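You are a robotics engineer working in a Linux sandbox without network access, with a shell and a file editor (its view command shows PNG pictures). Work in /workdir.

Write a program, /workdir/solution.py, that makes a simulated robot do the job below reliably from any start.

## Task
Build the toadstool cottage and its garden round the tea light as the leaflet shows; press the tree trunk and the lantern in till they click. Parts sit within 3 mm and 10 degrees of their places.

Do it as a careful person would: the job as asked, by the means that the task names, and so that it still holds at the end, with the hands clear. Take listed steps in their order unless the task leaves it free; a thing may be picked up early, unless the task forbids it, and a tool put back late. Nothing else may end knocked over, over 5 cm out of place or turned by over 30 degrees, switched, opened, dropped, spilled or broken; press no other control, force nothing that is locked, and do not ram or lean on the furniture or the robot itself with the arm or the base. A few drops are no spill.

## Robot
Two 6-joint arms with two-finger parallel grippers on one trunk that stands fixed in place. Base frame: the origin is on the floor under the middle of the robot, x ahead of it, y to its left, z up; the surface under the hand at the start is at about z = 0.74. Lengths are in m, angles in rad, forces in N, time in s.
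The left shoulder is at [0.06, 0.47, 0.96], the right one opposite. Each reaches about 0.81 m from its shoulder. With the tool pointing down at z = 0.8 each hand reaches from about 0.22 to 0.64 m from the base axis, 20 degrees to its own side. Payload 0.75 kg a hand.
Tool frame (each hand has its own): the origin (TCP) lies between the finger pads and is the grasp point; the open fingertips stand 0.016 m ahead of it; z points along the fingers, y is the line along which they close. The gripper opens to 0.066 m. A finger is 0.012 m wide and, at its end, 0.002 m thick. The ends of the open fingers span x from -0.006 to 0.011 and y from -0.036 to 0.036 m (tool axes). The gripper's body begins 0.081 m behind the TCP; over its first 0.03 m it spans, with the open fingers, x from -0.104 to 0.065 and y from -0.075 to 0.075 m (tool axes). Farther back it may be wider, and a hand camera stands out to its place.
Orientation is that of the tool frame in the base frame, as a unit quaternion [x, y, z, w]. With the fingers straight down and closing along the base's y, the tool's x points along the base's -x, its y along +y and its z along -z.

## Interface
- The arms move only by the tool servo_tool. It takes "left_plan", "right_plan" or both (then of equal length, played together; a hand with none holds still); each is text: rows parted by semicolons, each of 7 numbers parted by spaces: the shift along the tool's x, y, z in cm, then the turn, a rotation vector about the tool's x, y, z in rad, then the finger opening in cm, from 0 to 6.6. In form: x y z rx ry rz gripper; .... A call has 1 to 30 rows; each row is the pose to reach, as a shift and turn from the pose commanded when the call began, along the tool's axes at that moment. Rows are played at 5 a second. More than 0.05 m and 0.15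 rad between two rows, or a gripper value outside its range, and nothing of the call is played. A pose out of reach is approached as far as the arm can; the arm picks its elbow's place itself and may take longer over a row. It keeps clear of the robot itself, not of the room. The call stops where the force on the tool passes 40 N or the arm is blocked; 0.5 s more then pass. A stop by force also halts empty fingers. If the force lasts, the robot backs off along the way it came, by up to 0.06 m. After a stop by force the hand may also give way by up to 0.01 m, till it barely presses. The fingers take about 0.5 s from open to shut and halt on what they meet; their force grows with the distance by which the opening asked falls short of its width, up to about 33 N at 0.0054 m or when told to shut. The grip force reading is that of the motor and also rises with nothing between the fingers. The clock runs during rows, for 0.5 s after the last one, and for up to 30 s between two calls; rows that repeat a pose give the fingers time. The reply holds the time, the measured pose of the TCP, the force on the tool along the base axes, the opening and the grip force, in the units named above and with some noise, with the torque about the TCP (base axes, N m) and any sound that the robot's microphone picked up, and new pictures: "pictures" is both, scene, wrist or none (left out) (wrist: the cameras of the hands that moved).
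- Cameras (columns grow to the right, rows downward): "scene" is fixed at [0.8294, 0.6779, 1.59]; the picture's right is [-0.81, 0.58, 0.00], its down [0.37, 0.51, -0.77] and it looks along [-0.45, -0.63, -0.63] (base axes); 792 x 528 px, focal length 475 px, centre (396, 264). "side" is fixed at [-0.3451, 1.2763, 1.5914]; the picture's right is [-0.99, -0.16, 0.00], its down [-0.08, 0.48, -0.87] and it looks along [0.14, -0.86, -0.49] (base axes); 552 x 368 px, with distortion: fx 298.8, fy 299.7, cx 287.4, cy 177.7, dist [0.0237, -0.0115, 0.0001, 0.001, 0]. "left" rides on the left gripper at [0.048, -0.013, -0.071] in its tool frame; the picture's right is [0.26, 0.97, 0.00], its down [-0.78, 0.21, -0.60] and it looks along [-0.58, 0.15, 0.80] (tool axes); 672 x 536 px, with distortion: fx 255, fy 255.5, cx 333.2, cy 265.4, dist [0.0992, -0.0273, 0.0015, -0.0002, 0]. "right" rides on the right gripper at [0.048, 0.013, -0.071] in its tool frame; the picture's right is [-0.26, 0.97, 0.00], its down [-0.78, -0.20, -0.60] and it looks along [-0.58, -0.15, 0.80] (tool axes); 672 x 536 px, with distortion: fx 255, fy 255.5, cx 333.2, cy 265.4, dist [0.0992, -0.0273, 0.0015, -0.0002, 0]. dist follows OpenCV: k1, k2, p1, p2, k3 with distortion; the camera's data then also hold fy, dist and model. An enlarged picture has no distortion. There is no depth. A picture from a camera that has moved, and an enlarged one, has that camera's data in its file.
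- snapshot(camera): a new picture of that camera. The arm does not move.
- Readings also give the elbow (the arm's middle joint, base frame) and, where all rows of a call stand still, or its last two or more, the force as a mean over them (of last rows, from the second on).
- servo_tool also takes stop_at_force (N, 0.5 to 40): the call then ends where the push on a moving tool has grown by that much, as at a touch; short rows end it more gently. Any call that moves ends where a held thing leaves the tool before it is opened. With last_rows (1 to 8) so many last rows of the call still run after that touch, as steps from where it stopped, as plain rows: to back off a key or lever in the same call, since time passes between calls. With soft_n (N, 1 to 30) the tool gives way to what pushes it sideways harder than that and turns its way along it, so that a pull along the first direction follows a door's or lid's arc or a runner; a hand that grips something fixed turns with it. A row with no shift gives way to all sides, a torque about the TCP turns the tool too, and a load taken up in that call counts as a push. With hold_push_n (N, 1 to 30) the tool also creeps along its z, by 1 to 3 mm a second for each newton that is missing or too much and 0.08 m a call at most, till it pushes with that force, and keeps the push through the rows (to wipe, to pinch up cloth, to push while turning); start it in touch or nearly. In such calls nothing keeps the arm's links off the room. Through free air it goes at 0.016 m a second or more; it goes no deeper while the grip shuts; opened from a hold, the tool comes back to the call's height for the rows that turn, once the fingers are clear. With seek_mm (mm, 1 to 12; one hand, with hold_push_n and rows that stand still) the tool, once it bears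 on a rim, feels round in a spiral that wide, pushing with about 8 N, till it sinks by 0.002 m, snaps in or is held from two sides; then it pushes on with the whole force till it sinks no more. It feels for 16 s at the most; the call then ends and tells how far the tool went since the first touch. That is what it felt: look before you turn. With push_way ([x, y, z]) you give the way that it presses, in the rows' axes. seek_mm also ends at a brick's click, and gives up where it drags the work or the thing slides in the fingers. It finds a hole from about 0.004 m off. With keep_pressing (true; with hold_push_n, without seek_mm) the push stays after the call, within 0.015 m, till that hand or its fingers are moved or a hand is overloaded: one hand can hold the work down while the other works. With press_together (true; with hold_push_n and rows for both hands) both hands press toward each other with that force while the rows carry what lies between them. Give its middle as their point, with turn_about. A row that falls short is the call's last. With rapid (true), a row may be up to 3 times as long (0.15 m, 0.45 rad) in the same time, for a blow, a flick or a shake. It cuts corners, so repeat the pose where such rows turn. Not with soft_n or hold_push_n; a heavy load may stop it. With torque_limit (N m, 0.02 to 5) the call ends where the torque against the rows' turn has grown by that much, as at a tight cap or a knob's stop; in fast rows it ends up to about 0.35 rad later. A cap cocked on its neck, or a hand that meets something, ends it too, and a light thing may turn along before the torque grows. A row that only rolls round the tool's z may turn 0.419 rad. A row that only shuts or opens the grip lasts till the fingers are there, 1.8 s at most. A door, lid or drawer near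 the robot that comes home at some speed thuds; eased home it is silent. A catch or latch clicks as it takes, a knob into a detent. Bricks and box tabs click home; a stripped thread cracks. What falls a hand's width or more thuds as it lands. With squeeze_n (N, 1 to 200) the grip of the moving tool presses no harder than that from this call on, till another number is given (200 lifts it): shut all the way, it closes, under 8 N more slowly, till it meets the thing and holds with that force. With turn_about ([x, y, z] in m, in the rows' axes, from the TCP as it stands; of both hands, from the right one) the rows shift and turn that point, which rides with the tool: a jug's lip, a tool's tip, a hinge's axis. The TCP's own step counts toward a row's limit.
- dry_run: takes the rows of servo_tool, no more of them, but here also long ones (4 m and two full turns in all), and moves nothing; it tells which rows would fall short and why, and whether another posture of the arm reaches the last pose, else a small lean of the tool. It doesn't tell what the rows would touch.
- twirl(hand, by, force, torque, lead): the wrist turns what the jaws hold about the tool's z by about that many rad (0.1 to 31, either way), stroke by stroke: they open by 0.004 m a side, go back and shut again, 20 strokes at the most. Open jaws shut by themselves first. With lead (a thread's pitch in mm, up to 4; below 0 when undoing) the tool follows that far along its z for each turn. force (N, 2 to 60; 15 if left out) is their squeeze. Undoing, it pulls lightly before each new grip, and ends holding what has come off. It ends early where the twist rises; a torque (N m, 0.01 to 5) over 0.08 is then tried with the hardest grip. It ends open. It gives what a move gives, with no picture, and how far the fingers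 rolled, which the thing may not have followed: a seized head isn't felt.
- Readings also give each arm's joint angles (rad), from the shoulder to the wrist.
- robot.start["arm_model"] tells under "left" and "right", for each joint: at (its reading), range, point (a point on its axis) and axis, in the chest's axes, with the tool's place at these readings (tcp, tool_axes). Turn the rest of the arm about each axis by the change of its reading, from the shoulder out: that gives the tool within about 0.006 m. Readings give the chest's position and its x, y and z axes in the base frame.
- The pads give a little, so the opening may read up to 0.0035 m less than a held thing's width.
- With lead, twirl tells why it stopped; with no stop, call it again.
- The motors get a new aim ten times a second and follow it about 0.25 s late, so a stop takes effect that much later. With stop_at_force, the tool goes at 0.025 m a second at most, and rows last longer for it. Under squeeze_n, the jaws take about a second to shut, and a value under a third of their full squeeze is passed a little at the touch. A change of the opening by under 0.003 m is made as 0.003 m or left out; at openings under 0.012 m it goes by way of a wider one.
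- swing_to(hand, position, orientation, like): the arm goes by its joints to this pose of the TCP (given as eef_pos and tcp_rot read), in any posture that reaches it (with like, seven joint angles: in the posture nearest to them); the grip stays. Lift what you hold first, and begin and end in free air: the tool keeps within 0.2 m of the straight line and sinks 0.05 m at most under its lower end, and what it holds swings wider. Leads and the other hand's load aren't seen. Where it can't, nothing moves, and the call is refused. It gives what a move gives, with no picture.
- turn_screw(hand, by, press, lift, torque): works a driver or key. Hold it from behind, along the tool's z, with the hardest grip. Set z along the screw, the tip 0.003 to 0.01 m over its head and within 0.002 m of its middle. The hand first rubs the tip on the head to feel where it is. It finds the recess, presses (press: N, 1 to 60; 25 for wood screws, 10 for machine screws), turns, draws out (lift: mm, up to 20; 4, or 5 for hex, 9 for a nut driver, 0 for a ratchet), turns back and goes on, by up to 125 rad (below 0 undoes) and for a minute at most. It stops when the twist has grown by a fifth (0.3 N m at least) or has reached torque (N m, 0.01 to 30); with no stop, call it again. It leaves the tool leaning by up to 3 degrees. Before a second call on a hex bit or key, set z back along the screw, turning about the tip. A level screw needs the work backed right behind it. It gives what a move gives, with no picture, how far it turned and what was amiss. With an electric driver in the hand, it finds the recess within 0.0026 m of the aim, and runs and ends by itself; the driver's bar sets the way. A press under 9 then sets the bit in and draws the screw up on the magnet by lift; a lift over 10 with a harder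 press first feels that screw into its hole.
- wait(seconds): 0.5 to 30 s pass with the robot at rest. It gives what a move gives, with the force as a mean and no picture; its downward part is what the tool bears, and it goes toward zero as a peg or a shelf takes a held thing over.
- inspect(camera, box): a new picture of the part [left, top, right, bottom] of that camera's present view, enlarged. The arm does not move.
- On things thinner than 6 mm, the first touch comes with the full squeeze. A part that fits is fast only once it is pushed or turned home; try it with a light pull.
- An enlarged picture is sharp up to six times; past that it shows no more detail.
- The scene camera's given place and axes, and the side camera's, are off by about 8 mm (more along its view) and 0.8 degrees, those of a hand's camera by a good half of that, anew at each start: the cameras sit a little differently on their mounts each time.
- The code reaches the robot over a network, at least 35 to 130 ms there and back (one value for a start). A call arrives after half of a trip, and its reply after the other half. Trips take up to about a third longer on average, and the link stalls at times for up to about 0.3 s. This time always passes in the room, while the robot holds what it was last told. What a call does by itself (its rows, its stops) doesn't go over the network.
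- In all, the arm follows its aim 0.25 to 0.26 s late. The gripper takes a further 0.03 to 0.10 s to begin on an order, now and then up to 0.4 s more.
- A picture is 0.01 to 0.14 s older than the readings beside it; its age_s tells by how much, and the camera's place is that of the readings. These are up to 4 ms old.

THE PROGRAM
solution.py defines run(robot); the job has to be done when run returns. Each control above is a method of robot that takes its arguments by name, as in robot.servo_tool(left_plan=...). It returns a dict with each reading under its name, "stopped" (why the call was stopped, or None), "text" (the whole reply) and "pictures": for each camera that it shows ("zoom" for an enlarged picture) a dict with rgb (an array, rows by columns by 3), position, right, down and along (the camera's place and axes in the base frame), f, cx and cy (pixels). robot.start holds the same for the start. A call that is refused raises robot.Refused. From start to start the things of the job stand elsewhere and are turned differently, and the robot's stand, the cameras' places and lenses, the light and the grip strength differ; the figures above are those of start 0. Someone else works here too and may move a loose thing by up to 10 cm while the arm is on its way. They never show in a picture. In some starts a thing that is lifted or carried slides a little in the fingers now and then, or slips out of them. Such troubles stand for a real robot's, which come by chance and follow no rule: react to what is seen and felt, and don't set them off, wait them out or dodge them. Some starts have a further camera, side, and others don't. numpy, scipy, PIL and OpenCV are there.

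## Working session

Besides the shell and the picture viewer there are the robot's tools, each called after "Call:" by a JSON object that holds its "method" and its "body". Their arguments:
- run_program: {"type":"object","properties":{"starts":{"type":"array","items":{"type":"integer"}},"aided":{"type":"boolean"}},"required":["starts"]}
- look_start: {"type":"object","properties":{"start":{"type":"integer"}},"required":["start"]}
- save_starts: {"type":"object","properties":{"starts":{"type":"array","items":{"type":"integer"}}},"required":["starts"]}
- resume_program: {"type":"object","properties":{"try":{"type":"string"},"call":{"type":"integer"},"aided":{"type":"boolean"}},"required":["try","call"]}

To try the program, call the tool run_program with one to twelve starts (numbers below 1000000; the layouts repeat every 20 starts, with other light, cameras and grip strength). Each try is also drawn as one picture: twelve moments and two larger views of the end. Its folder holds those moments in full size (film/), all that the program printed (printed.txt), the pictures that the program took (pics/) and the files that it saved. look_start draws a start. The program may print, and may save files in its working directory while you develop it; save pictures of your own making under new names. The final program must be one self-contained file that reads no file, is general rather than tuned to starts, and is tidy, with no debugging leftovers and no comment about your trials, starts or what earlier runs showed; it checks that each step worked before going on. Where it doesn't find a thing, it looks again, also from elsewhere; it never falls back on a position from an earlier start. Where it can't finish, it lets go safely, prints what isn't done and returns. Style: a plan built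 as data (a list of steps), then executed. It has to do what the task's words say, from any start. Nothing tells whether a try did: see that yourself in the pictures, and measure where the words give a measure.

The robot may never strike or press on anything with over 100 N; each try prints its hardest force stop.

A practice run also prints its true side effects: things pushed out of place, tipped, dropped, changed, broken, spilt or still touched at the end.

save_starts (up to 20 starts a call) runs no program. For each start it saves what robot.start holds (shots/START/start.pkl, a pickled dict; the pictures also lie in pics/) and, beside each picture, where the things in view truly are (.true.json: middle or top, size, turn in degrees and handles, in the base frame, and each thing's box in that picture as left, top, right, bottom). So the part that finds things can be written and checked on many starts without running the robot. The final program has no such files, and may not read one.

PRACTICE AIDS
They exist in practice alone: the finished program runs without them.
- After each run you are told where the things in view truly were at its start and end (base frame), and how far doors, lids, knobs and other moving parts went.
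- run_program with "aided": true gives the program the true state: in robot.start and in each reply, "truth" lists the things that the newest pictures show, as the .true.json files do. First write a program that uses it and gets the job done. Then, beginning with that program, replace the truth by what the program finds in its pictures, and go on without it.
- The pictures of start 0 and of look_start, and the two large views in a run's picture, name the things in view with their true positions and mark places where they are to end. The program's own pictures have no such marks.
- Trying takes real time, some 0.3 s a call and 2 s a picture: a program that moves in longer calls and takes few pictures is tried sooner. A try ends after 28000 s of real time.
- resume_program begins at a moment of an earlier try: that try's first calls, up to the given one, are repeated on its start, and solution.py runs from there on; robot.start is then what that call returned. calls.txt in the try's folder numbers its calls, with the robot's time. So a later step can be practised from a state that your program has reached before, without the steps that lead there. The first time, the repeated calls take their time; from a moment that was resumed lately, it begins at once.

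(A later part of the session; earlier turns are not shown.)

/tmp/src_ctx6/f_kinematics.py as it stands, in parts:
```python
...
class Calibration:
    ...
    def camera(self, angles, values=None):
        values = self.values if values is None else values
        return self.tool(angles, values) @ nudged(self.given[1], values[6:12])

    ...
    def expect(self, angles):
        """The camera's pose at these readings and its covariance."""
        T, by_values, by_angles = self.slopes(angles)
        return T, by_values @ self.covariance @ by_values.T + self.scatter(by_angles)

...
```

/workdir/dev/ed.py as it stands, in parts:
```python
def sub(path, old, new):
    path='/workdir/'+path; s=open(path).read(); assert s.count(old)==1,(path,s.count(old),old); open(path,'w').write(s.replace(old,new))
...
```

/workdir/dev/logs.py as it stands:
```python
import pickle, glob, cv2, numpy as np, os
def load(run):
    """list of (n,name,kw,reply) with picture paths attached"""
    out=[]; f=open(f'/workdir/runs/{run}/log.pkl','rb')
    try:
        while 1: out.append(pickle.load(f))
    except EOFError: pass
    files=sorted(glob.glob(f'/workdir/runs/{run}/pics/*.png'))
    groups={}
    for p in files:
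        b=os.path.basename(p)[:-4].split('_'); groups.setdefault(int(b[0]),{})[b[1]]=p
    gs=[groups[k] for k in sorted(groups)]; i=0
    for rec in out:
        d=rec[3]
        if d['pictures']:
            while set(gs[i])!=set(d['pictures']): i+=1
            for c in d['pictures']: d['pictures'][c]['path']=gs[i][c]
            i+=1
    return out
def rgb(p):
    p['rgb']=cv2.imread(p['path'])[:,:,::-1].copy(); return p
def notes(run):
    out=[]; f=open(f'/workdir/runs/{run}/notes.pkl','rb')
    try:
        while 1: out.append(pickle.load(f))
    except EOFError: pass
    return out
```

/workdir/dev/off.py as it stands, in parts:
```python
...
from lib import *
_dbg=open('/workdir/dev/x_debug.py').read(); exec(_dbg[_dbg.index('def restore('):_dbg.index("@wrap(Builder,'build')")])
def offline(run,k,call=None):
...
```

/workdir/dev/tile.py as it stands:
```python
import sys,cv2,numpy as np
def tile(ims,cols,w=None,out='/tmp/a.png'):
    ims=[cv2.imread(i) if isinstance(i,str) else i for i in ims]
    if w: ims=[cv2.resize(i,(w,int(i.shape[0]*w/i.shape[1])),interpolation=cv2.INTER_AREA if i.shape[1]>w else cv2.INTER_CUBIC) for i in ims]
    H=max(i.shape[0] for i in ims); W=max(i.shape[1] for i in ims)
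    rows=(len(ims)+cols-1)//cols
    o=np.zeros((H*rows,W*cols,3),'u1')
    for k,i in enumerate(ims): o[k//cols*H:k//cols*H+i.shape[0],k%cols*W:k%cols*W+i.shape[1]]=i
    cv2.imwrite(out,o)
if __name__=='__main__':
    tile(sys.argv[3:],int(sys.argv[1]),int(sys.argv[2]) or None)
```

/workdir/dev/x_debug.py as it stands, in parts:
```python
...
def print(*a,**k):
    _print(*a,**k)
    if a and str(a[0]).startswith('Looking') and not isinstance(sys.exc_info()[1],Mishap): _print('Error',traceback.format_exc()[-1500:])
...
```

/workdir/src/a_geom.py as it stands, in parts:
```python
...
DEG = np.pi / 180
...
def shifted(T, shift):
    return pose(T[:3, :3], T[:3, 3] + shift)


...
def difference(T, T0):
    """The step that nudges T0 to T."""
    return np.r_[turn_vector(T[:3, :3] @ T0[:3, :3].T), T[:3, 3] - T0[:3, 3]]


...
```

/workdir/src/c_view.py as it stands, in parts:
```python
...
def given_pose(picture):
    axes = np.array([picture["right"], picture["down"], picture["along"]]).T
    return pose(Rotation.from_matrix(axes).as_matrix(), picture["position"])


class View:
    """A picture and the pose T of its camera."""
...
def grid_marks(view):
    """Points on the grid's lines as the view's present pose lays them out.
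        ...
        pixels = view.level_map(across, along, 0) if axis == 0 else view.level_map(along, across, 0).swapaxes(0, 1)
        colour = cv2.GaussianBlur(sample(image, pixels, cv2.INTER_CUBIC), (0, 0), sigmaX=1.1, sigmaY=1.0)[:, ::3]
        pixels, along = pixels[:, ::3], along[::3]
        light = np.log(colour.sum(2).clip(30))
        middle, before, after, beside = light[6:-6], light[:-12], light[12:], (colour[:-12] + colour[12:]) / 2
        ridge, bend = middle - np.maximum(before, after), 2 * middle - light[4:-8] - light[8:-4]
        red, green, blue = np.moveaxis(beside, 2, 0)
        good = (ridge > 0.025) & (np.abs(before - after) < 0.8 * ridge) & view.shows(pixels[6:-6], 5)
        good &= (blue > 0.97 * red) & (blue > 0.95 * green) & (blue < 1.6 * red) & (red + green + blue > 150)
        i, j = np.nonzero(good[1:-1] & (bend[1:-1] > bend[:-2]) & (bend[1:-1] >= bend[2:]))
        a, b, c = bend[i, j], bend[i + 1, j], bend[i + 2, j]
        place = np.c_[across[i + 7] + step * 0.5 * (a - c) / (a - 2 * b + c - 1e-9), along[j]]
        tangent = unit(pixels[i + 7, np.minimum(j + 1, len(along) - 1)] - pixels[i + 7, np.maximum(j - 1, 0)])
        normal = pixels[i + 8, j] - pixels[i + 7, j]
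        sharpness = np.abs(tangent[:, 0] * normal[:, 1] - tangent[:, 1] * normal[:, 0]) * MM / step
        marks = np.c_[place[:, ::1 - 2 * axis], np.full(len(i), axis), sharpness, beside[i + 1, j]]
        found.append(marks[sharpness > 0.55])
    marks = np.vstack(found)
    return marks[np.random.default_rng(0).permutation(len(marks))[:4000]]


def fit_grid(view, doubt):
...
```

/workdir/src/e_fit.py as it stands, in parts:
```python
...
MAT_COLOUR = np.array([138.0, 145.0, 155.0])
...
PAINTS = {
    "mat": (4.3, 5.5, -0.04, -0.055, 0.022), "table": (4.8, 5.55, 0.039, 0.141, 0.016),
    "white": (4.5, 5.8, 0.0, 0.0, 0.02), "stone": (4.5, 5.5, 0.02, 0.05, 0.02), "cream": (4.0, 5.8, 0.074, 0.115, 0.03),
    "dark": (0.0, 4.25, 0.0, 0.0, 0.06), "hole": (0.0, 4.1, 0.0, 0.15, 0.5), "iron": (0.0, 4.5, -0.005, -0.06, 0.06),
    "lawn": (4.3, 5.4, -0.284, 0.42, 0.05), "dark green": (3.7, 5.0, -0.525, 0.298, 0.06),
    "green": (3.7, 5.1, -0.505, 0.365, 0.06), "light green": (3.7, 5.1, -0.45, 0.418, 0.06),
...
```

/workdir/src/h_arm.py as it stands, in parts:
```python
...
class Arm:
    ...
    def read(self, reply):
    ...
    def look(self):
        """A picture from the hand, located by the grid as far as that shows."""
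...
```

```bash
cd /workdir && cat > /tmp/c56.py <<'E'
from lib import *
run=sys.argv[1]; N=int(sys.argv[2])
L=logs.load(run); st=L[0][3]
for p in st['pictures'].values(): logs.rgb(p)
class R: start=st
arms={s:Arm(R,s) for s in('left','right')}; cnt=0
for rec in L[1:]:
    for s,a in arms.items():
        if s in rec[3]['pictures'] and cnt<N:
            cnt+=1; logs.rgb(rec[3]['pictures'][s]); a.read(rec[3]); E,C=a.calibration.expect(a.angles); v=a.look()
            if v.sighting:
                d=difference(v.sighting.T,E); sd=np.sqrt(np.diag(np.linalg.inv(v.sighting.information)))
                print(rec[0],s,'placed' if v.sighting.placed else '------','miss',d[:3]/DEG,d[3:]*1e3,'prior sd',np.sqrt(np.diag(C))[3:]*1e3,'fit sd',sd[3:]*1e3)
            else: print(rec[0],s,'none')
for s,a in arms.items():
    print(s,a.calibration.values/a.calibration.DOUBT)
    for x in a.calibration.samples:
        d=difference(x.T,a.calibration.camera(x.angles)); print('  ',x.placed,d[:3]/DEG,d[3:]*1e3)
E
dev/py /tmp/c56.py 026_start56 24
```

```text
7 left none
8 left none
9 left none
10 left none
11 left none
12 left none
13 left none
14 left none
15 left none
16 left none
17 left none
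18 left none
20 right placed miss [0.78 0.07 2.12] [-6.36  8.68  0.68] prior sd [28.91 26.94 30.85] fit sd [0.1  0.1  0.08]
21 right ------ miss [0.32 0.52 0.15] [-1.57  4.79  0.75] prior sd [4.86 7.47 4.98] fit sd [0.21 0.31 0.13]
22 right ------ miss [-0.39 -0.13 -0.11] [-2.63  4.81 -0.8 ] prior sd [6.51 9.47 2.86] fit sd [0.1  0.21 0.07]
23 right ------ miss [ 0.08 -0.05  0.03] [ 1.   -2.49 -0.03] prior sd [2.78 3.63 1.92] fit sd [0.13 0.19 0.2 ]
24 right ------ miss [ 0.09 -0.03 -0.08] [-0.31  0.85  0.26] prior sd [1.11 1.42 0.62] fit sd [0.08 0.07 0.07]
25 right ------ miss [ 0.14 -0.07 -0.03] [ 0.2  -0.01  0.2 ] prior sd [3.62 2.71 0.97] fit sd [0.08 0.09 0.09]
26 right placed miss [-0.24 -0.14 -0.07] [0.5  0.27 0.02] prior sd [0.68 0.82 0.3 ] fit sd [0.09 0.07 0.07]
27 right placed miss [-0.09  0.01  0.12] [0.15 0.3  0.35] prior sd [0.28 0.32 0.31] fit sd [0.1  0.08 0.1 ]
28 right placed miss [0.11 0.07 0.01] [ 0.08  0.04 -0.12] prior sd [0.31 0.32 0.29] fit sd [0.06 0.05 0.04]
29 right placed miss [-0.02 -0.08  0.01] [-0.    0.18  0.41] prior sd [0.24 0.26 0.26] fit sd [0.06 0.05 0.03]
30 right placed miss [-0.07 -0.08  0.04] [-0.36  0.04 -0.13] prior sd [0.27 0.23 0.25] fit sd [0.16 0.17 0.16]
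31 right placed miss [-0.   -0.04 -0.09] [-0.14  0.17 -0.08] prior sd [0.32 0.28 0.28] fit sd [0.1  0.08 0.17]
left [0. 0. 0. 0. 0. 0. 0. 0. 0. 0. 0. 0. 0. 0. 0. 0. 0. 0. 0. 0. 0. 0.]
right [ 0.06 -0.19 -0.06 -0.37  0.47  0.06  0.12 -0.12 -0.14 -0.34 -0.04 -0.14 -0.    0.02  0.2   0.2  -0.49 -0.83  0.06 -0.29 -0.42 -0.46]
   True [-0.03 -0.03 -0.  ] [-0.24  0.36 -0.01]
   True [ 0.15 -0.04  0.09] [-0.32 -0.35 -0.04]
   True [-0.04  0.04 -0.02] [ 0.05 -0.14  0.19]
   True [0.13 0.07 0.01] [ 0.2  -0.63 -0.19]
   True [-0.01 -0.04 -0.08] [-0.16  0.12  0.11]
   True [ 0.1  -0.    0.03] [ 0.35 -0.26 -0.29]
   True [-0.01  0.03 -0.06] [-0.04  0.04 -0.14]
   True [-0.04  0.05  0.09] [0.19 0.06 0.16]
   True [0.03 0.07 0.02] [ 0.02 -0.1  -0.17]
   True [-0.02 -0.04  0.01] [-0.    0.14  0.32]
   True [-0.05 -0.05  0.04] [-0.16 -0.04 -0.09]
   True [ 0.01 -0.02 -0.06] [-0.05  0.07 -0.1 ]
```

```bash
cd /workdir && cat > /tmp/c56b.py <<'E'
from lib import *
L=logs.load('026_start56')
ims=[]
for n,s in ((7,'left'),(9,'left'),(20,'right'),(22,'right')):
    p=logs.rgb(L[n][3]['pictures'][s]); ims.append(p['rgb'][:,:,::-1])
    v=View(p,shifted(given_pose(p),[0,0,-0.749])); m=grid_marks(v); print(n,s,len(m),np.median(m[:,4:],axis=0) if len(m) else None, p['rgb'][200:300,280:400].reshape(-1,3).mean(0))
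cv2.imwrite('/tmp/a.png',np.vstack([np.hstack(ims[:2]),np.hstack(ims[2:])]))
E
dev/py /tmp/c56b.py
```

```text
7 left 21 [138.19 137.34 140.82] [153.8  147.47 144.89]
9 left 0 None [165.12 146.05 123.18]
20 right 2016 [126.04 127.22 133.26] [125.19 125.18 123.06]
22 right 1587 [128.54 129.07 134.48] [151.56 138.18 112.91]
```

View /tmp/a.png

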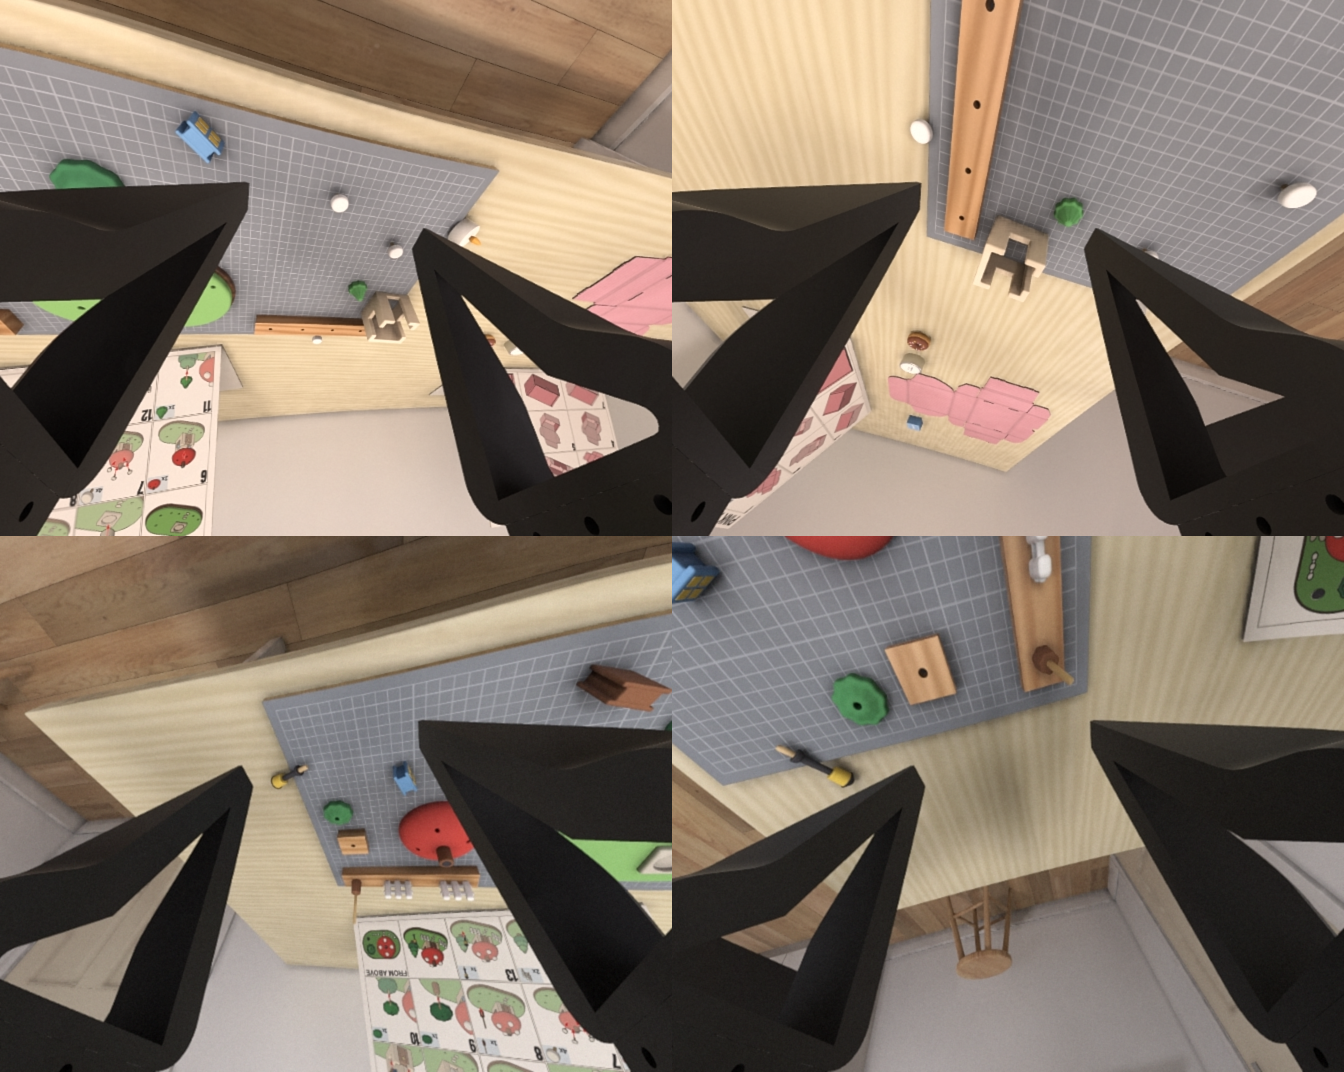

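```bash
cd /workdir && cat > /tmp/c.py <<'E'
from lib import *
rows=[]
for d in sorted(glob.glob('runs/02[3-6]_start*')):
    fs=sorted(glob.glob(d+'/state*.pkl'))
    if not fs: continue
    st=pickle.load(open(fs[-1],'rb'))
    for s,a in zip('LR',st['arms']):
        if a['mat_colours']:
            c=np.array(a['mat_colours']); m=np.median(c,axis=0); br=c[:,2]/c[:,0]
            rows.append((m[2]/m[0],m[2]/m[1],d[5:],s,m,np.percentile(br,[2,98]),len(c)))
rows.sort(key=lambda r:r[0])
for r in rows[:8]+rows[-6:]: print('%.3f %.3f'%r[:2],*r[2:])
print(len(rows),np.mean([r[0] for r in rows]),np.std([r[0] for r in rows]),np.mean([r[1] for r in rows]),np.std([r[1] for r in rows]),min(r[1] for r in rows))
print(sorted(int(r[4].sum()) for r in rows)[::8])
print(MAT_COLOUR,PAINTS)
L=logs.load('026_start56'); p=logs.rgb(L[9][3]['pictures']['left']); print(np.median(p['rgb'][20:150,400:600].reshape(-1,3),axis=0))
E
dev/py /tmp/c.py; cat src/e_fit.py
```

```text
0.971 1.011 026_start56 L [122.39 117.52 118.82] [0.97 0.99] 49
1.004 1.013 026_start59 R [137.01 135.84 137.61] [0.99 1.02] 200
1.017 1.024 026_start49 R [140.01 139.16 142.43] [1.   1.03] 192
1.019 1.018 023_start15 R [149.93 150.15 152.84] [1.01 1.02] 12
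1.020 1.024 025_start26 L [144.53 143.94 147.4 ] [1.   1.03] 81
1.037 1.028 025_start27 L [122.79 123.81 127.29] [1.02 1.05] 164
1.037 1.014 026_start46 L [138.78 141.88 143.92] [1.02 1.06] 162
1.038 1.027 025_start30 R [121.41 122.66 125.99] [1.02 1.06] 190
1.188 1.109 023_start2 R [137.72 147.58 163.67] [1.18 1.2 ] 12
1.192 1.099 023_start16 L [141.86 153.86 169.11] [1.18 1.2 ] 12
1.194 1.074 026_start46 R [113.57 126.26 135.56] [1.17 1.21] 163
1.198 1.104 025_start37 L [139.66 151.54 167.36] [1.18 1.23] 169
1.211 1.107 026_start43 L [123.21 134.84 149.24] [1.19 1.23] 193
1.225 1.120 026_start52 R [113.81 124.56 139.45] [1.21 1.24] 153
80 1.0980000653178048 0.049177797045940864 1.057647563753486 0.02399087698231971 1.0110964409821295
[358, 373, 396, 403, 413, 421, 427, 434, 446, 459]
[138. 145. 155.] {'mat': (4.3, 5.5, -0.04, -0.055, 0.022), 'table': (4.8, 5.55, 0.039, 0.141, 0.016), 'white': (4.5, 5.8, 0.0, 0.0, 0.02), 'stone': (4.5, 5.5, 0.02, 0.05, 0.02), 'cream': (4.0, 5.8, 0.074, 0.115, 0.03), 'dark': (0.0, 4.25, 0.0, 0.0, 0.06), 'hole': (0.0, 4.1, 0.0, 0.15, 0.5), 'iron': (0.0, 4.5, -0.005, -0.06, 0.06), 'lawn': (4.3, 5.4, -0.284, 0.42, 0.05), 'dark green': (3.7, 5.0, -0.525, 0.298, 0.06), 'green': (3.7, 5.1, -0.505, 0.365, 0.06), 'light green': (3.7, 5.1, -0.45, 0.418, 0.06), 'blue': (3.4, 5.5, -0.295, -0.235, 0.06), 'red': (3.9, 5.1, 0.845, 0.055, 0.12), 'flame': (4.3, 5.3, 0.27, 0.63, 0.09), 'yellow': (4.2, 5.45, 0.12, 0.63, 0.09), 'brown': (3.3, 4.95, 0.3, 0.2, 0.06), 'wood': (3.9, 5.4, 0.16, 0.26, 0.06), 'rack': (4.2, 5.4, 0.215, 0.27, 0.05)}
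[145. 139. 139.]

# ---------------------------------------------------------------- colours

MAT_COLOUR = np.array([138.0, 145.0, 155.0])
# least and most log brightness, log(red / green), log(green / blue), spread of these two
PAINTS = {
    "mat": (4.3, 5.5, -0.04, -0.055, 0.022), "table": (4.8, 5.55, 0.039, 0.141, 0.016),
    "white": (4.5, 5.8, 0.0, 0.0, 0.02), "stone": (4.5, 5.5, 0.02, 0.05, 0.02), "cream": (4.0, 5.8, 0.074, 0.115, 0.03),
    "dark": (0.0, 4.25, 0.0, 0.0, 0.06), "hole": (0.0, 4.1, 0.0, 0.15, 0.5), "iron": (0.0, 4.5, -0.005, -0.06, 0.06),
    "lawn": (4.3, 5.4, -0.284, 0.42, 0.05), "dark green": (3.7, 5.0, -0.525, 0.298, 0.06),
    "green": (3.7, 5.1, -0.505, 0.365, 0.06), "light green": (3.7, 5.1, -0.45, 0.418, 0.06),
    "blue": (3.4, 5.5, -0.295, -0.235, 0.06), "red": (3.9, 5.1, 0.845, 0.055, 0.12),
    "flame": (4.3, 5.3, 0.27, 0.63, 0.09), "yellow": (4.2, 5.45, 0.12, 0.63, 0.09),
    "brown": (3.3, 4.95, 0.3, 0.2, 0.06), "wood": (3.9, 5.4, 0.16, 0.26, 0.06), "rack": (4.2, 5.4, 0.215, 0.27, 0.05),
}
TINTS = [(-0.12, 0.19), (0.25, 0.02)]       # the most that the lawn and the roof throw on things near them


def tones(colours):
    logs = np.log(np.maximum(colours, 0) + np.float32(12))
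    return logs.mean(-1), logs[..., 0] - logs[..., 1], logs[..., 1] - logs[..., 2]


def unlikeness(tone, paint, tints=()):
    """How far these tones lie from the paint, in standard deviations, when light with these tints may fall on it."""
    light, warm, green = tone
    least, most, warm0, green0, spread = paint
    warm, green = warm - warm0, green - green0
    apart = plain = warm ** 2 + green ** 2
    for a, b in tints:
        along, full = warm * a + green * b, a * a + b * b
        share = np.clip(along / full, 0, 1)
        apart = np.minimum(apart, plain - 0.94 * share * (2 * along - share * full))
    outside = np.maximum(np.maximum(least - light, light - most), 0) / 0.08
    return np.sqrt(apart / (spread ** 2 + (1.6 * np.exp(-light)) ** 2) + outside ** 2)


# ---------------------------------------------------------------- fitting shapes to pictures

@dataclass
class Edges:
    """The outline points of a body that a view can show, and the edges found near them."""
    points: np.ndarray
    outward: np.ndarray
    offset: np.ndarray      # of the edge from the point, along outward
    quality: np.ndarray     # from 0 to 1
    pixel: np.ndarray       # the size of a pixel there
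    owner: np.ndarray

    @property
    def support(self):
        return self.quality / (1 + (self.offset / np.hypot(0.35 * MM, 0.7 * self.pixel)) ** 4)


def visible_outline(view, body, others, spacing):
    """The points of the body's outline that the view shows, their outward normals and their pieces, or None."""
    seen = inverse(view.T) @ body.T
    if apply(seen, body.shape.centre)[2] < 0.02:
        return None
    points, outward, owner = body.shape.outline(seen, spacing / view.focal[0])
    points, outward = apply(body.T, points), outward @ body.T[:3, :3].T
    clear = view.shows(view.project(points), 6) & ((points - view.eye) @ view.T[:3, 2] > 0.02)
    for other in [*others, *view.screens]:
        if other is not body and clear.any():
            clear[clear] = ~other.hides(view.eye, points[clear])
    return (points[clear], outward[clear], owner[clear]) if clear.sum() >= 4 else None


def find_edges(view, body, reach, others=(), spacing=5):
    outline = visible_outline(view, body, others, spacing)
    if outline is None:
        return None
    points, outward, owner = outline
    pixels = view.project(points)
    along = unit(view.project(points + np.cross(outward, unit(points - view.eye)) * MM) - pixels)
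    across = np.c_[along[:, 1], -along[:, 0]]
    gain = np.sum(across * (view.project(points + outward * MM) - pixels), 1) / MM
    across, gain = across * np.sign(gain)[:, None], np.maximum(np.abs(gain), 1)
    span = max(reach * np.median(gain), 2.5)
    step = max(span / 12, 0.7)
    places = np.arange(-int(span / step) - 6, int(span / step) + 7) * step
    lines = pixels[:, None] + across[:, None] * places[:, None]
    profile = sum(view.colours(lines + along[:, None] * k * max(step, 1.5), step) for k in (-1, 0, 1)) / 3
    tone = tones(profile)
    colours = body.shape.colours[owner]
    apart = unlikeness(tone, np.array([PAINTS[c] for c in colours]).T[..., None], view.tints)
    count = len(places) - 10
    inner = sum(apart[:, k:k + count] for k in (1, 2, 3)) / 3
    outer = sum(apart[:, k:k + count] for k in (7, 8, 9)) / 3
    change = (profile[:, 6:-4] - profile[:, 4:-6])
    change = norm(change - 0.5 * change.mean(2, keepdims=True))
    contrast = change / (np.exp(tone[0][:, 5:-5]) + 40)
    peak = (change[:, 1:-1] > change[:, :-2]) & (change[:, 1:-1] >= change[:, 2:])
    painted = (0.5 + 0.5 * np.clip((outer - inner) / (1.0 + 0.5 * inner), -0.9, 1)) / (1 + (inner / 5) ** 4)
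    quality = (painted * contrast ** 2 / (contrast ** 2 + 0.015 ** 2))[:, 1:-1] * peak
    rank = quality * (contrast[:, 1:-1] + 0.02) ** 0.3 / (1 + (places[6:-6] / span) ** 2)
    i, k = np.arange(len(points)), rank.argmax(1)
    a, b, c = change[i, k], change[i, k + 1], change[i, k + 2]
    offset = places[k + 6] + step * np.clip(0.5 * (a - c) / np.minimum(a - 2 * b + c, -1e-6), -1, 1)
    middle = len(places) // 2
    in_view = np.isin(colours, ("dark", "iron", "hole")) | (unlikeness([t[:, middle - 3] for t in tone], PAINTS["dark"]) > 1.7) | (quality[i, k] > 0.3)
    return Edges(*(v[in_view] for v in (points, outward, offset / gain, quality[i, k], 1 / gain, owner)))


def edge_equations(edges, origin, reach):
    """Information and gradient for a step of the body about the origin."""
    noise = np.hypot(0.1 * MM, 0.35 * edges.pixel)
    weight = 0.2 * edges.quality / noise ** 2 / (1 + edges.offset ** 2 / (4 * noise ** 2 + (0.4 * reach) ** 2)) ** 2
    J = np.c_[np.cross(edges.points - origin, edges.outward), edges.outward]
    return J.T @ (J * weight[:, None]), J.T @ (weight * edges.offset)


@dataclass
class Fit:
    T: np.ndarray
    information: np.ndarray
    score: float            # the share of the outline that the pictures confirm
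    count: int              # the number of outline points in view


def trust(fit):
    """The score, less where little of the outline is in view."""
    return fit.score * min(fit.count / 40, 1)


def evidence(fit):
    return (fit.score - 0.3) * fit.count


def fit_body(shape, T, views, prior, reaches=(4, 2, 1, 0.6), others=(), expected=None, spacing=5):
    """Moves the shape from T till its outlines match the views; prior holds it to the expected pose."""
    expected = T if expected is None else expected
    information, found = prior, []
    for reach in np.multiply(reaches, MM):
        body = Body(shape, T)
        found = [e for e in (find_edges(view, body, reach, others, spacing) for view in views) if e is not None]
        for shrink in (1.5, 1, 0.6):
            information, gradient = prior.copy(), prior @ difference(expected, T)
            for edges in found:
                more, pull = edge_equations(edges, T[:3, 3], reach * shrink)
                information, gradient = information + more, gradient + pull
            step = np.linalg.solve(information, gradient)
            for edges in found:
                edges.offset = edges.offset - np.sum((np.cross(step[:3], edges.points - T[:3, 3]) + step[3:]) * edges.outward, 1)
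            T = nudged(T, step)
    count = sum(len(edges.points) for edges in found)
    return Fit(T, information, sum(edges.support.sum() for edges in found) / (count + 3), count)
```

```bash
cd /workdir && cat > /tmp/e.py <<'E'
import sys; sys.path.insert(0,'/workdir/dev'); from ed import *
sub('c_view','good &= (blue > 0.97 * red) & (blue > 0.95 * green) & (blue < 1.6 * red)','good &= (blue > 0.82 * red) & (blue > 0.92 * green) & (blue < 1.6 * red)')
sub('c_view','''    marks = np.vstack(found)
    return marks[''','''    marks = np.vstack(found)
    blueness = marks[:, 6] / marks[:, 4]        # the mat is the bluest thing with lines, whatever the camera's cast
    marks = marks[blueness > 0.89 * np.percentile(np.r_[blueness, 1.0], 80)]
    return marks[''')
E
cat dev/ed.py; dev/py /tmp/e.py; dev/py /tmp/c56.py 026_start56 24 | head -26;  dev/py /tmp/c56.py 026_start52 24 | head -24
```

```text
def sub(path, old, new):
    path='/workdir/'+path; s=open(path).read(); assert s.count(old)==1,(path,s.count(old),old); open(path,'w').write(s.replace(old,new))
def between(path, first, last, new):
    """replaces from the start of first up to (not including) last"""
    path='/workdir/'+path; s=open(path).read(); i=s.index(first); j=s.index(last,i+1) if last else len(s); open(path,'w').write(s[:i]+new+s[j:])
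7 left none
8 left none
9 left none
10 left none
11 left none
12 left none
13 left none
14 left none
15 left none
16 left none
17 left none
18 left none
20 right placed miss [0.78 0.07 2.12] [-6.36  8.68  0.68] prior sd [28.91 26.94 30.85] fit sd [0.1  0.1  0.08]
21 right ------ miss [0.32 0.52 0.15] [-1.57  4.79  0.75] prior sd [4.86 7.47 4.98] fit sd [0.21 0.31 0.13]
22 right ------ miss [-0.39 -0.13 -0.11] [-2.63  4.81 -0.8 ] prior sd [6.51 9.47 2.86] fit sd [0.1  0.21 0.07]
23 right ------ miss [ 0.08 -0.05  0.03] [ 1.   -2.49 -0.03] prior sd [2.78 3.63 1.92] fit sd [0.13 0.19 0.2 ]
24 right ------ miss [ 0.09 -0.03 -0.08] [-0.31  0.85  0.26] prior sd [1.11 1.42 0.62] fit sd [0.08 0.07 0.07]
25 right ------ miss [ 0.14 -0.07 -0.03] [ 0.2  -0.01  0.2 ] prior sd [3.62 2.71 0.97] fit sd [0.08 0.09 0.09]
26 right placed miss [-0.24 -0.14 -0.07] [0.5  0.27 0.02] prior sd [0.68 0.82 0.3 ] fit sd [0.09 0.07 0.07]
27 right placed miss [-0.09  0.01  0.12] [0.15 0.3  0.35] prior sd [0.28 0.32 0.31] fit sd [0.1  0.08 0.1 ]
28 right placed miss [0.11 0.07 0.01] [ 0.08  0.04 -0.12] prior sd [0.31 0.32 0.29] fit sd [0.06 0.05 0.04]
29 right placed miss [-0.02 -0.08  0.01] [-0.    0.18  0.41] prior sd [0.24 0.26 0.26] fit sd [0.06 0.05 0.03]
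30 right placed miss [-0.07 -0.08  0.04] [-0.36  0.04 -0.13] prior sd [0.27 0.23 0.25] fit sd [0.16 0.17 0.16]
31 right placed miss [-0.   -0.04 -0.09] [-0.14  0.17 -0.08] prior sd [0.32 0.28 0.28] fit sd [0.1  0.08 0.17]
left [0. 0. 0. 0. 0. 0. 0. 0. 0. 0. 0. 0. 0. 0. 0. 0. 0. 0. 0. 0. 0. 0.]
right [ 0.06 -0.19 -0.06 -0.37  0.47  0.06  0.12 -0.12 -0.14 -0.34 -0.04 -0.14 -0.    0.02  0.2   0.2  -0.49 -0.83  0.06 -0.29 -0.42 -0.46]
7 left placed miss [ 1.51 -0.85  0.46] [ 8.35  0.97 -0.58] prior sd [28.88 26.94 30.8 ] fit sd [0.08 0.08 0.07]
8 left ------ miss [-0.39 -0.06 -0.15] [ 2.31 -0.41 -2.12] prior sd [4.92 7.47 5.01] fit sd [0.11 0.12 0.08]
9 left ------ miss [-0.14  0.27 -0.16] [ 4.11 -4.54  1.31] prior sd [6.59 9.55 2.94] fit sd [0.07 0.1  0.05]
10 left ------ miss [ 0.23  0.39 -0.18] [-4.24  4.88 -3.76] prior sd [2.83 3.76 2.03] fit sd [0.08 0.1  0.1 ]
11 left placed miss [-0.04 -0.01  0.12] [ 1.31 -0.27 -0.73] prior sd [0.98 1.31 0.54] fit sd [0.06 0.06 0.06]
12 left placed miss [ 0.07 -0.13  0.1 ] [-0.34 -0.23 -0.15] prior sd [1.18 0.71 0.4 ] fit sd [0.09 0.13 0.09]
13 left placed miss [ 0.03 -0.05 -0.02] [-0.46 -0.35  0.08] prior sd [0.29 0.44 0.29] fit sd [0.08 0.06 0.05]
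14 left placed miss [-0.01  0.08  0.01] [-0.18 -0.14 -0.07] prior sd [0.27 0.32 0.3 ] fit sd [0.07 0.05 0.07]
15 left placed miss [-0.   -0.04 -0.02] [-0.11  0.11 -0.05] prior sd [0.29 0.31 0.29] fit sd [0.05 0.05 0.04]
16 left placed miss [ 0.06 -0.04  0.  ] [-0.24 -0.    0.01] prior sd [0.23 0.25 0.26] fit sd [0.05 0.04 0.03]
17 left placed miss [-0.1   0.02 -0.05] [-0.01  0.28 -0.47] prior sd [0.26 0.23 0.24] fit sd [0.12 0.11 0.1 ]
18 left placed miss [0.02 0.   0.05] [-0.36 -0.31 -0.23] prior sd [0.32 0.27 0.27] fit sd [0.06 0.05 0.1 ]
20 right placed miss [0.4  0.92 0.26] [-4.44  4.32 11.01] prior sd [28.92 27.03 30.87] fit sd [0.09 0.08 0.07]
21 right ------ miss [-0.25  0.25 -0.03] [-2.13 -4.33 -4.25] prior sd [4.83 7.38 4.92] fit sd [0.11 0.13 0.08]
22 right ------ miss [ 0.1  -0.35  0.25] [-0.05 -4.96  5.96] prior sd [6.55 9.41 2.84] fit sd [0.07 0.11 0.06]
23 right ------ miss [ 0.39  0.47 -0.06] [-4.38  1.83 -2.07] prior sd [2.73 3.67 1.98] fit sd [0.1  0.13 0.1 ]
24 right ------ miss [-0.2  -0.07 -0.11] [ 0.91 -0.82 -0.93] prior sd [1.05 1.35 0.59] fit sd [0.07 0.07 0.06]
25 right ------ miss [ 0.03  0.02 -0.12] [-2.97 -1.5  -0.17] prior sd [3.61 2.61 0.87] fit sd [0.08 0.1  0.07]
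26 right placed miss [-0.07 -0.11 -0.03] [-1.51  0.54 -0.17] prior sd [0.64 0.79 0.29] fit sd [0.08 0.07 0.06]
27 right placed miss [0.16 0.05 0.01] [-0.16 -0.46 -0.09] prior sd [0.27 0.32 0.3 ] fit sd [0.07 0.05 0.07]
28 right placed miss [-0.07 -0.02 -0.  ] [0.25 0.04 0.01] prior sd [0.29 0.31 0.29] fit sd [0.06 0.05 0.05]
29 right placed miss [ 0.03 -0.01 -0.05] [-0.15 -0.07 -0.14] prior sd [0.23 0.25 0.26] fit sd [0.06 0.05 0.04]
30 right placed miss [0.15 0.08 0.01] [ 0.32 -0.39 -0.19] prior sd [0.26 0.23 0.24] fit sd [0.14 0.15 0.14]
31 right placed miss [-0.07 -0.13 -0.07] [-0.19 -0.15  0.08] prior sd [0.32 0.27 0.27] fit sd [0.08 0.07 0.13]Traceback (most recent call last):
  File "/tmp/e.py", line 2, in <module>
    sub('c_view','good &= (blue > 0.97 * red) & (blue > 0.95 * green) & (blue < 1.6 * red)','good &= (blue > 0.82 * red) & (blue > 0.92 * green) & (blue < 1.6 * red)')
    ~~~^^^^^^^^^^^^^^^^^^^^^^^^^^^^^^^^^^^^^^^^^^^^^^^^^^^^^^^^^^^^^^^^^^^^^^^^^^^^^^^^^^^^^^^^^^^^^^^^^^^^^^^^^^^^^^^^^^^^^^^^^^^^^^^^^^^^^^^^^^^^^^^^^^^^^^^^^^^^^^^^
  File "/workdir/dev/ed.py", line 2, in sub
    path='/workdir/'+path; s=open(path).read(); assert s.count(old)==1,(path,s.count(old),old); open(path,'w').write(s.replace(old,new))
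                             ~~~~^^^^^^
FileNotFoundError: [Errno 2] No such file or directory: '/workdir/c_view'
```

```bash
cd /workdir && sed -n '/\[773\] =====/,/\[813\] =====/p' runs/026_start43/printed.txt | cut -c1-420; echo; sed -n '/\[983\] =====/,/\[1110\]/p' runs/026_start58/printed.txt | cut -c1-220 | head -70
```

```text
[773] ===== 16 lantern real 2358 clock 1605.3
[773] PICK lantern right [ 556.48 -304.     -2.25] tilt 19 w 6.4 open 17.4 q [0.28 1.11 0.77 0.12 1.58 0.22]
[777]   m258 lantern s=0.78 n=464 d( -0.1   0.2   0.2)mm (  0.0   0.7  -0.2)deg doubt 0.68
[781]   m259 lantern s=0.80 n=690 d(  0.1  -0.2   0.3)mm ( -0.0   0.0   0.0)deg doubt 0.57
[782]   slide right [ -0.14   0.17 -21.42] short [1.15 0.51 0.66] F [-2.21 -0.57  1.54]
[783]   m260 lantern s=0.86 n=316 d( -0.0  -0.0  -0.3)mm ( -0.0  -0.3   0.1)deg doubt 0.44
[784]   TEXT ['stopped in row 1 (right hand): the force on the tool passed its limit at 40 N (the readings are from after the stop); the commanded pose is now the measured one'] {}
Looking anew, as the right arm was stopped: stopped in row 1 (right hand): the force on the tool passed its limit at 40 N (the readings are from after the stop); the commanded pose is now the measured one.
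[801]   TEXT ['heard: thud'] {'heard': 'thud'}
[813] CONFIRM ['tea light 0.00/0 0.0', 'door 0.60/58 0.8', 'window 0.00/0 0.0', 'window 0.00/0 0.0', 'spot 0.68/115 0.5', 'spot 0.74/120 0.3', 'spot 0.71/75 0.2', 'spot 0.64/79 0.3', 'large tier 0.00/0 0.0', 'medium tier 0.00/0 0.0', 'small tier 0.72/170 1.1', 'fence 0.42/111 0.8', 'fence 0.66/147 0.6']
[813] SURVEY new: [('lantern', [350.0, -470.0, -3.0])] lack [] moved [('rack', 2.1)]
[813] ===== 16 lantern real 2473 clock 1722.0

[983] ===== 16 lantern real 2868 clock 2031.9
[983] PICK lantern right [ 570.71 -351.61    2.97] tilt 38 w 6.4 open 17.4 q [0.04 1.13 0.82 0.55 1.53 0.52]
[988]   m300 lantern FAILED
Looking anew, as the lantern is not where it was expected.
[1014] CONFIRM ['tea light 0.00/0 0.0', 'door 0.69/41 1.5', 'window 0.00/0 0.0', 'window 0.06/13 0.2', 'spot 0.67/85 0.9', 'spot 0.67/64 0.9', 'spot 0.60/80 1.4', 'spot 0.49/64 0.8', 'large tier 0.00/0 0.0', 'medium tier
[1014] SURVEY new: [('lantern', [738.0, -517.0, -3.0])] lack [] moved [('rack', 2.2)]
[1014] PICK lantern right [ 738.42 -517.23   -2.59] tilt 30 w 17.0 open 28.0 q [-0.09  1.1   0.85  0.03  0.66 -1.56]
[1015]   look right NO GRID
[1016]   m301 lantern s=0.72 n=429 d( -0.9  -1.2   1.2)mm (  2.9  -0.0   2.3)deg doubt 0.77
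[1019]   look right NO GRID
[1020]   m302 lantern s=0.75 n=612 d( -0.8   1.5   1.3)mm (  0.6  -0.0   0.4)deg doubt 0.53
[1023]   settle right d( -1.0   1.1  -1.5)mm (  0.0  -0.0   0.0)deg x3 left [-0.44 -0.43 -2.36]
[1024]   look right NO GRID
[1025]   slide right [ -0.44  -0.43 -25.93] short [-0.46  0.38 -1.25] F [-8.32  1.52  4.51]
[1025]   look right NO GRID
[1026]   m303 lantern s=0.86 n=335 d(  0.8   0.6  -0.7)mm (  0.4  -0.0   0.2)deg doubt 0.32
[1027]   slide right [ 0.    0.   23.56] short [ 2.4  -0.28  5.62] F [ 6.1  -0.64 -2.95]
[1027]   look right NO GRID
[1029]   settle right d(  3.4   1.3   1.9)mm (  0.0  -0.0   0.0)deg x2 left [-0.43 -0.25  0.19]
[1030]   look right NO GRID
[1031]   slide right [ -0.55  -0.16 -23.38] short [-2.62  2.01 -5.66] F [0.24 0.46 1.71]
[1031]   look right NO GRID
[1032]   m304 lantern s=0.85 n=337 d(  4.1  -0.1   0.3)mm ( -0.1   0.1   2.4)deg doubt 0.32
[1033]   slide right [ 0.    0.   23.56] short [3.37 0.32 3.92] F [ 9.65 -0.89 -2.7 ]
[1033]   look right NO GRID
[1036]   settle right d(  8.8   3.0  -2.8)mm (  0.9   0.2   3.3)deg x3 left [-0.18 -0.55  0.55]
[1037]   look right NO GRID
[1038]   slide right [ -0.28  -0.55 -23.02] short [-2.91  1.07 -4.87] F [-10.49   1.6    5.43]
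[1038]   look right NO GRID
[1039]   m305 lantern s=0.87 n=340 d( -0.6   0.1  -0.6)mm (  0.1   0.1   1.3)deg doubt 0.32
[1040]   slide right [ 0.    0.   23.56] short [ 3.48 -0.21  4.5 ] F [ 9.91 -1.36 -2.92]
[1040]   look right NO GRID
[1047]   settle right d( -0.2   0.9  -2.6)mm (  0.0   0.0   0.0)deg x7 left [-0.23  0.04  2.01]
[1048]   look right NO GRID
[1049]   slide right [ -0.37   0.06 -21.67] short [-1.9   0.78 -7.12] F [-11.45   1.43   7.65]
[1049]   look right NO GRID
[1050]   m306 lantern s=0.86 n=341 d( -0.0   0.1  -0.0)mm (  0.0   0.0   0.0)deg doubt 0.32
[1051]   slide right [ 0.    0.   23.56] short [ 3.81 -0.14  9.23] F [ 4.89 -0.43 -2.83]
[1051]   look right NO GRID
[1054]   settle right d(  0.8   0.6   0.6)mm (  0.0  -0.0   0.0)deg x3 left [ 0.4   0.08 -0.88]
[1055]   look right NO GRID
[1056]   slide right [  0.3    0.18 -24.44] short [-3.61  1.93 -8.72] F [-8.37  0.91  8.02]
[1056]   look right NO GRID
[1057]   m307 lantern s=0.87 n=336 d(  0.1  -0.1  -0.0)mm (  0.0  -0.0  -0.1)deg doubt 0.32
[1058]   slide right [ 0.    0.   23.56] short [ 3.28  0.07 10.5 ] F [10.65 -1.69 -2.97]
[1058]   look right NO GRID
Looking anew, as the fingers don't get round the lantern.
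[1084] CONFIRM ['tea light 0.00/0 0.0', 'door 0.66/18 1.1', 'window 0.00/0 0.0', 'window 0.00/0 0.0', 'spot 0.73/89 0.6', 'spot 0.69/85 0.5', 'spot 0.64/76 0.8', 'spot 0.59/74 1.1', 'large tier 0.00/0 0.0', 'medium tier 
[1084] SURVEY new: [] lack [] moved []
[1084] ===== 16 lantern real 3091 clock 2330.1
[1084] PICK lantern right [ 743.45 -517.71   -2.45] tilt 32 w 57.2 open 66.0 q [-0.04  1.11  0.84 -0.06  0.61  0.07]
[1085]   look right NO GRID
[1086]   m308 lantern s=0.79 n=532 d( -0.1   1.0  -0.3)mm ( -0.2   0.1   1.1)deg doubt 0.84
[1087]   look right NO GRID
[1088]   m309 lantern s=0.79 n=803 d(  0.0  -0.2  -0.0)mm ( -0.5  -0.0  -0.4)deg doubt 0.45
[1090]   settle right d( -1.0  -0.3  -1.1)mm ( -0.0   0.0  -0.0)deg x2 left [-0.33 -0.17  0.88]
[1091]   look right NO GRID
[1092]   slide right [ -0.46  -0.16 -20.78] short [-0.25  0.01 -1.49] F [-5.06  0.42  1.95]
[1092]   look right NO GRID
[1093]   m310 lantern s=0.85 n=370 d( -0.1  -0.0   0.3)mm (  0.2  -0.0  -0.0)deg doubt 0.41
[1094]   fingers right span 0.0 opening 55.8 grip 33.5
[1094]   held  pad in thing [-1.26  0.32 28.65]
[1095]   slide right [ 0.  0. 35.] short [2.13 0.14 2.44] F [ 6.6  -0.14 -2.89]
[1095]   look right NO GRID
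[1096]   m311 lantern s=0.88 n=358 d(  0.1  -0.1  -0.1)mm ( -0.3  -0.0  -0.4)deg doubt 0.74
[1096] PLACE lantern [ 335.28 -135.73    5.33] tilt 4 drop 0 open 66.0 q [ 0.86  0.6   1.71 -0.07  0.75 -0.08]
[1099]   m312 lantern s=0.82 n=357 d( -0.1  -0.2   0.2)mm (  0.1   0.2   0.1)deg doubt 0.80
[1100]   slide right [ -0.    -0.   -11.04] short [ 0.66 -0.04 -0.7 ] F [-2.17 -2.19  7.44]
[1102]   slide right [ 0.  0. 25.] short [-1.95 -1.98  0.07] F [-0.02 -0.11 -2.96]
[1102] PICK lantern right [ 358.61 -151.12    7.12] tilt 41 w 17.0 open 28.0 q [ 0.52  0.88  1.35  0.61  1.36 -2.29]
```

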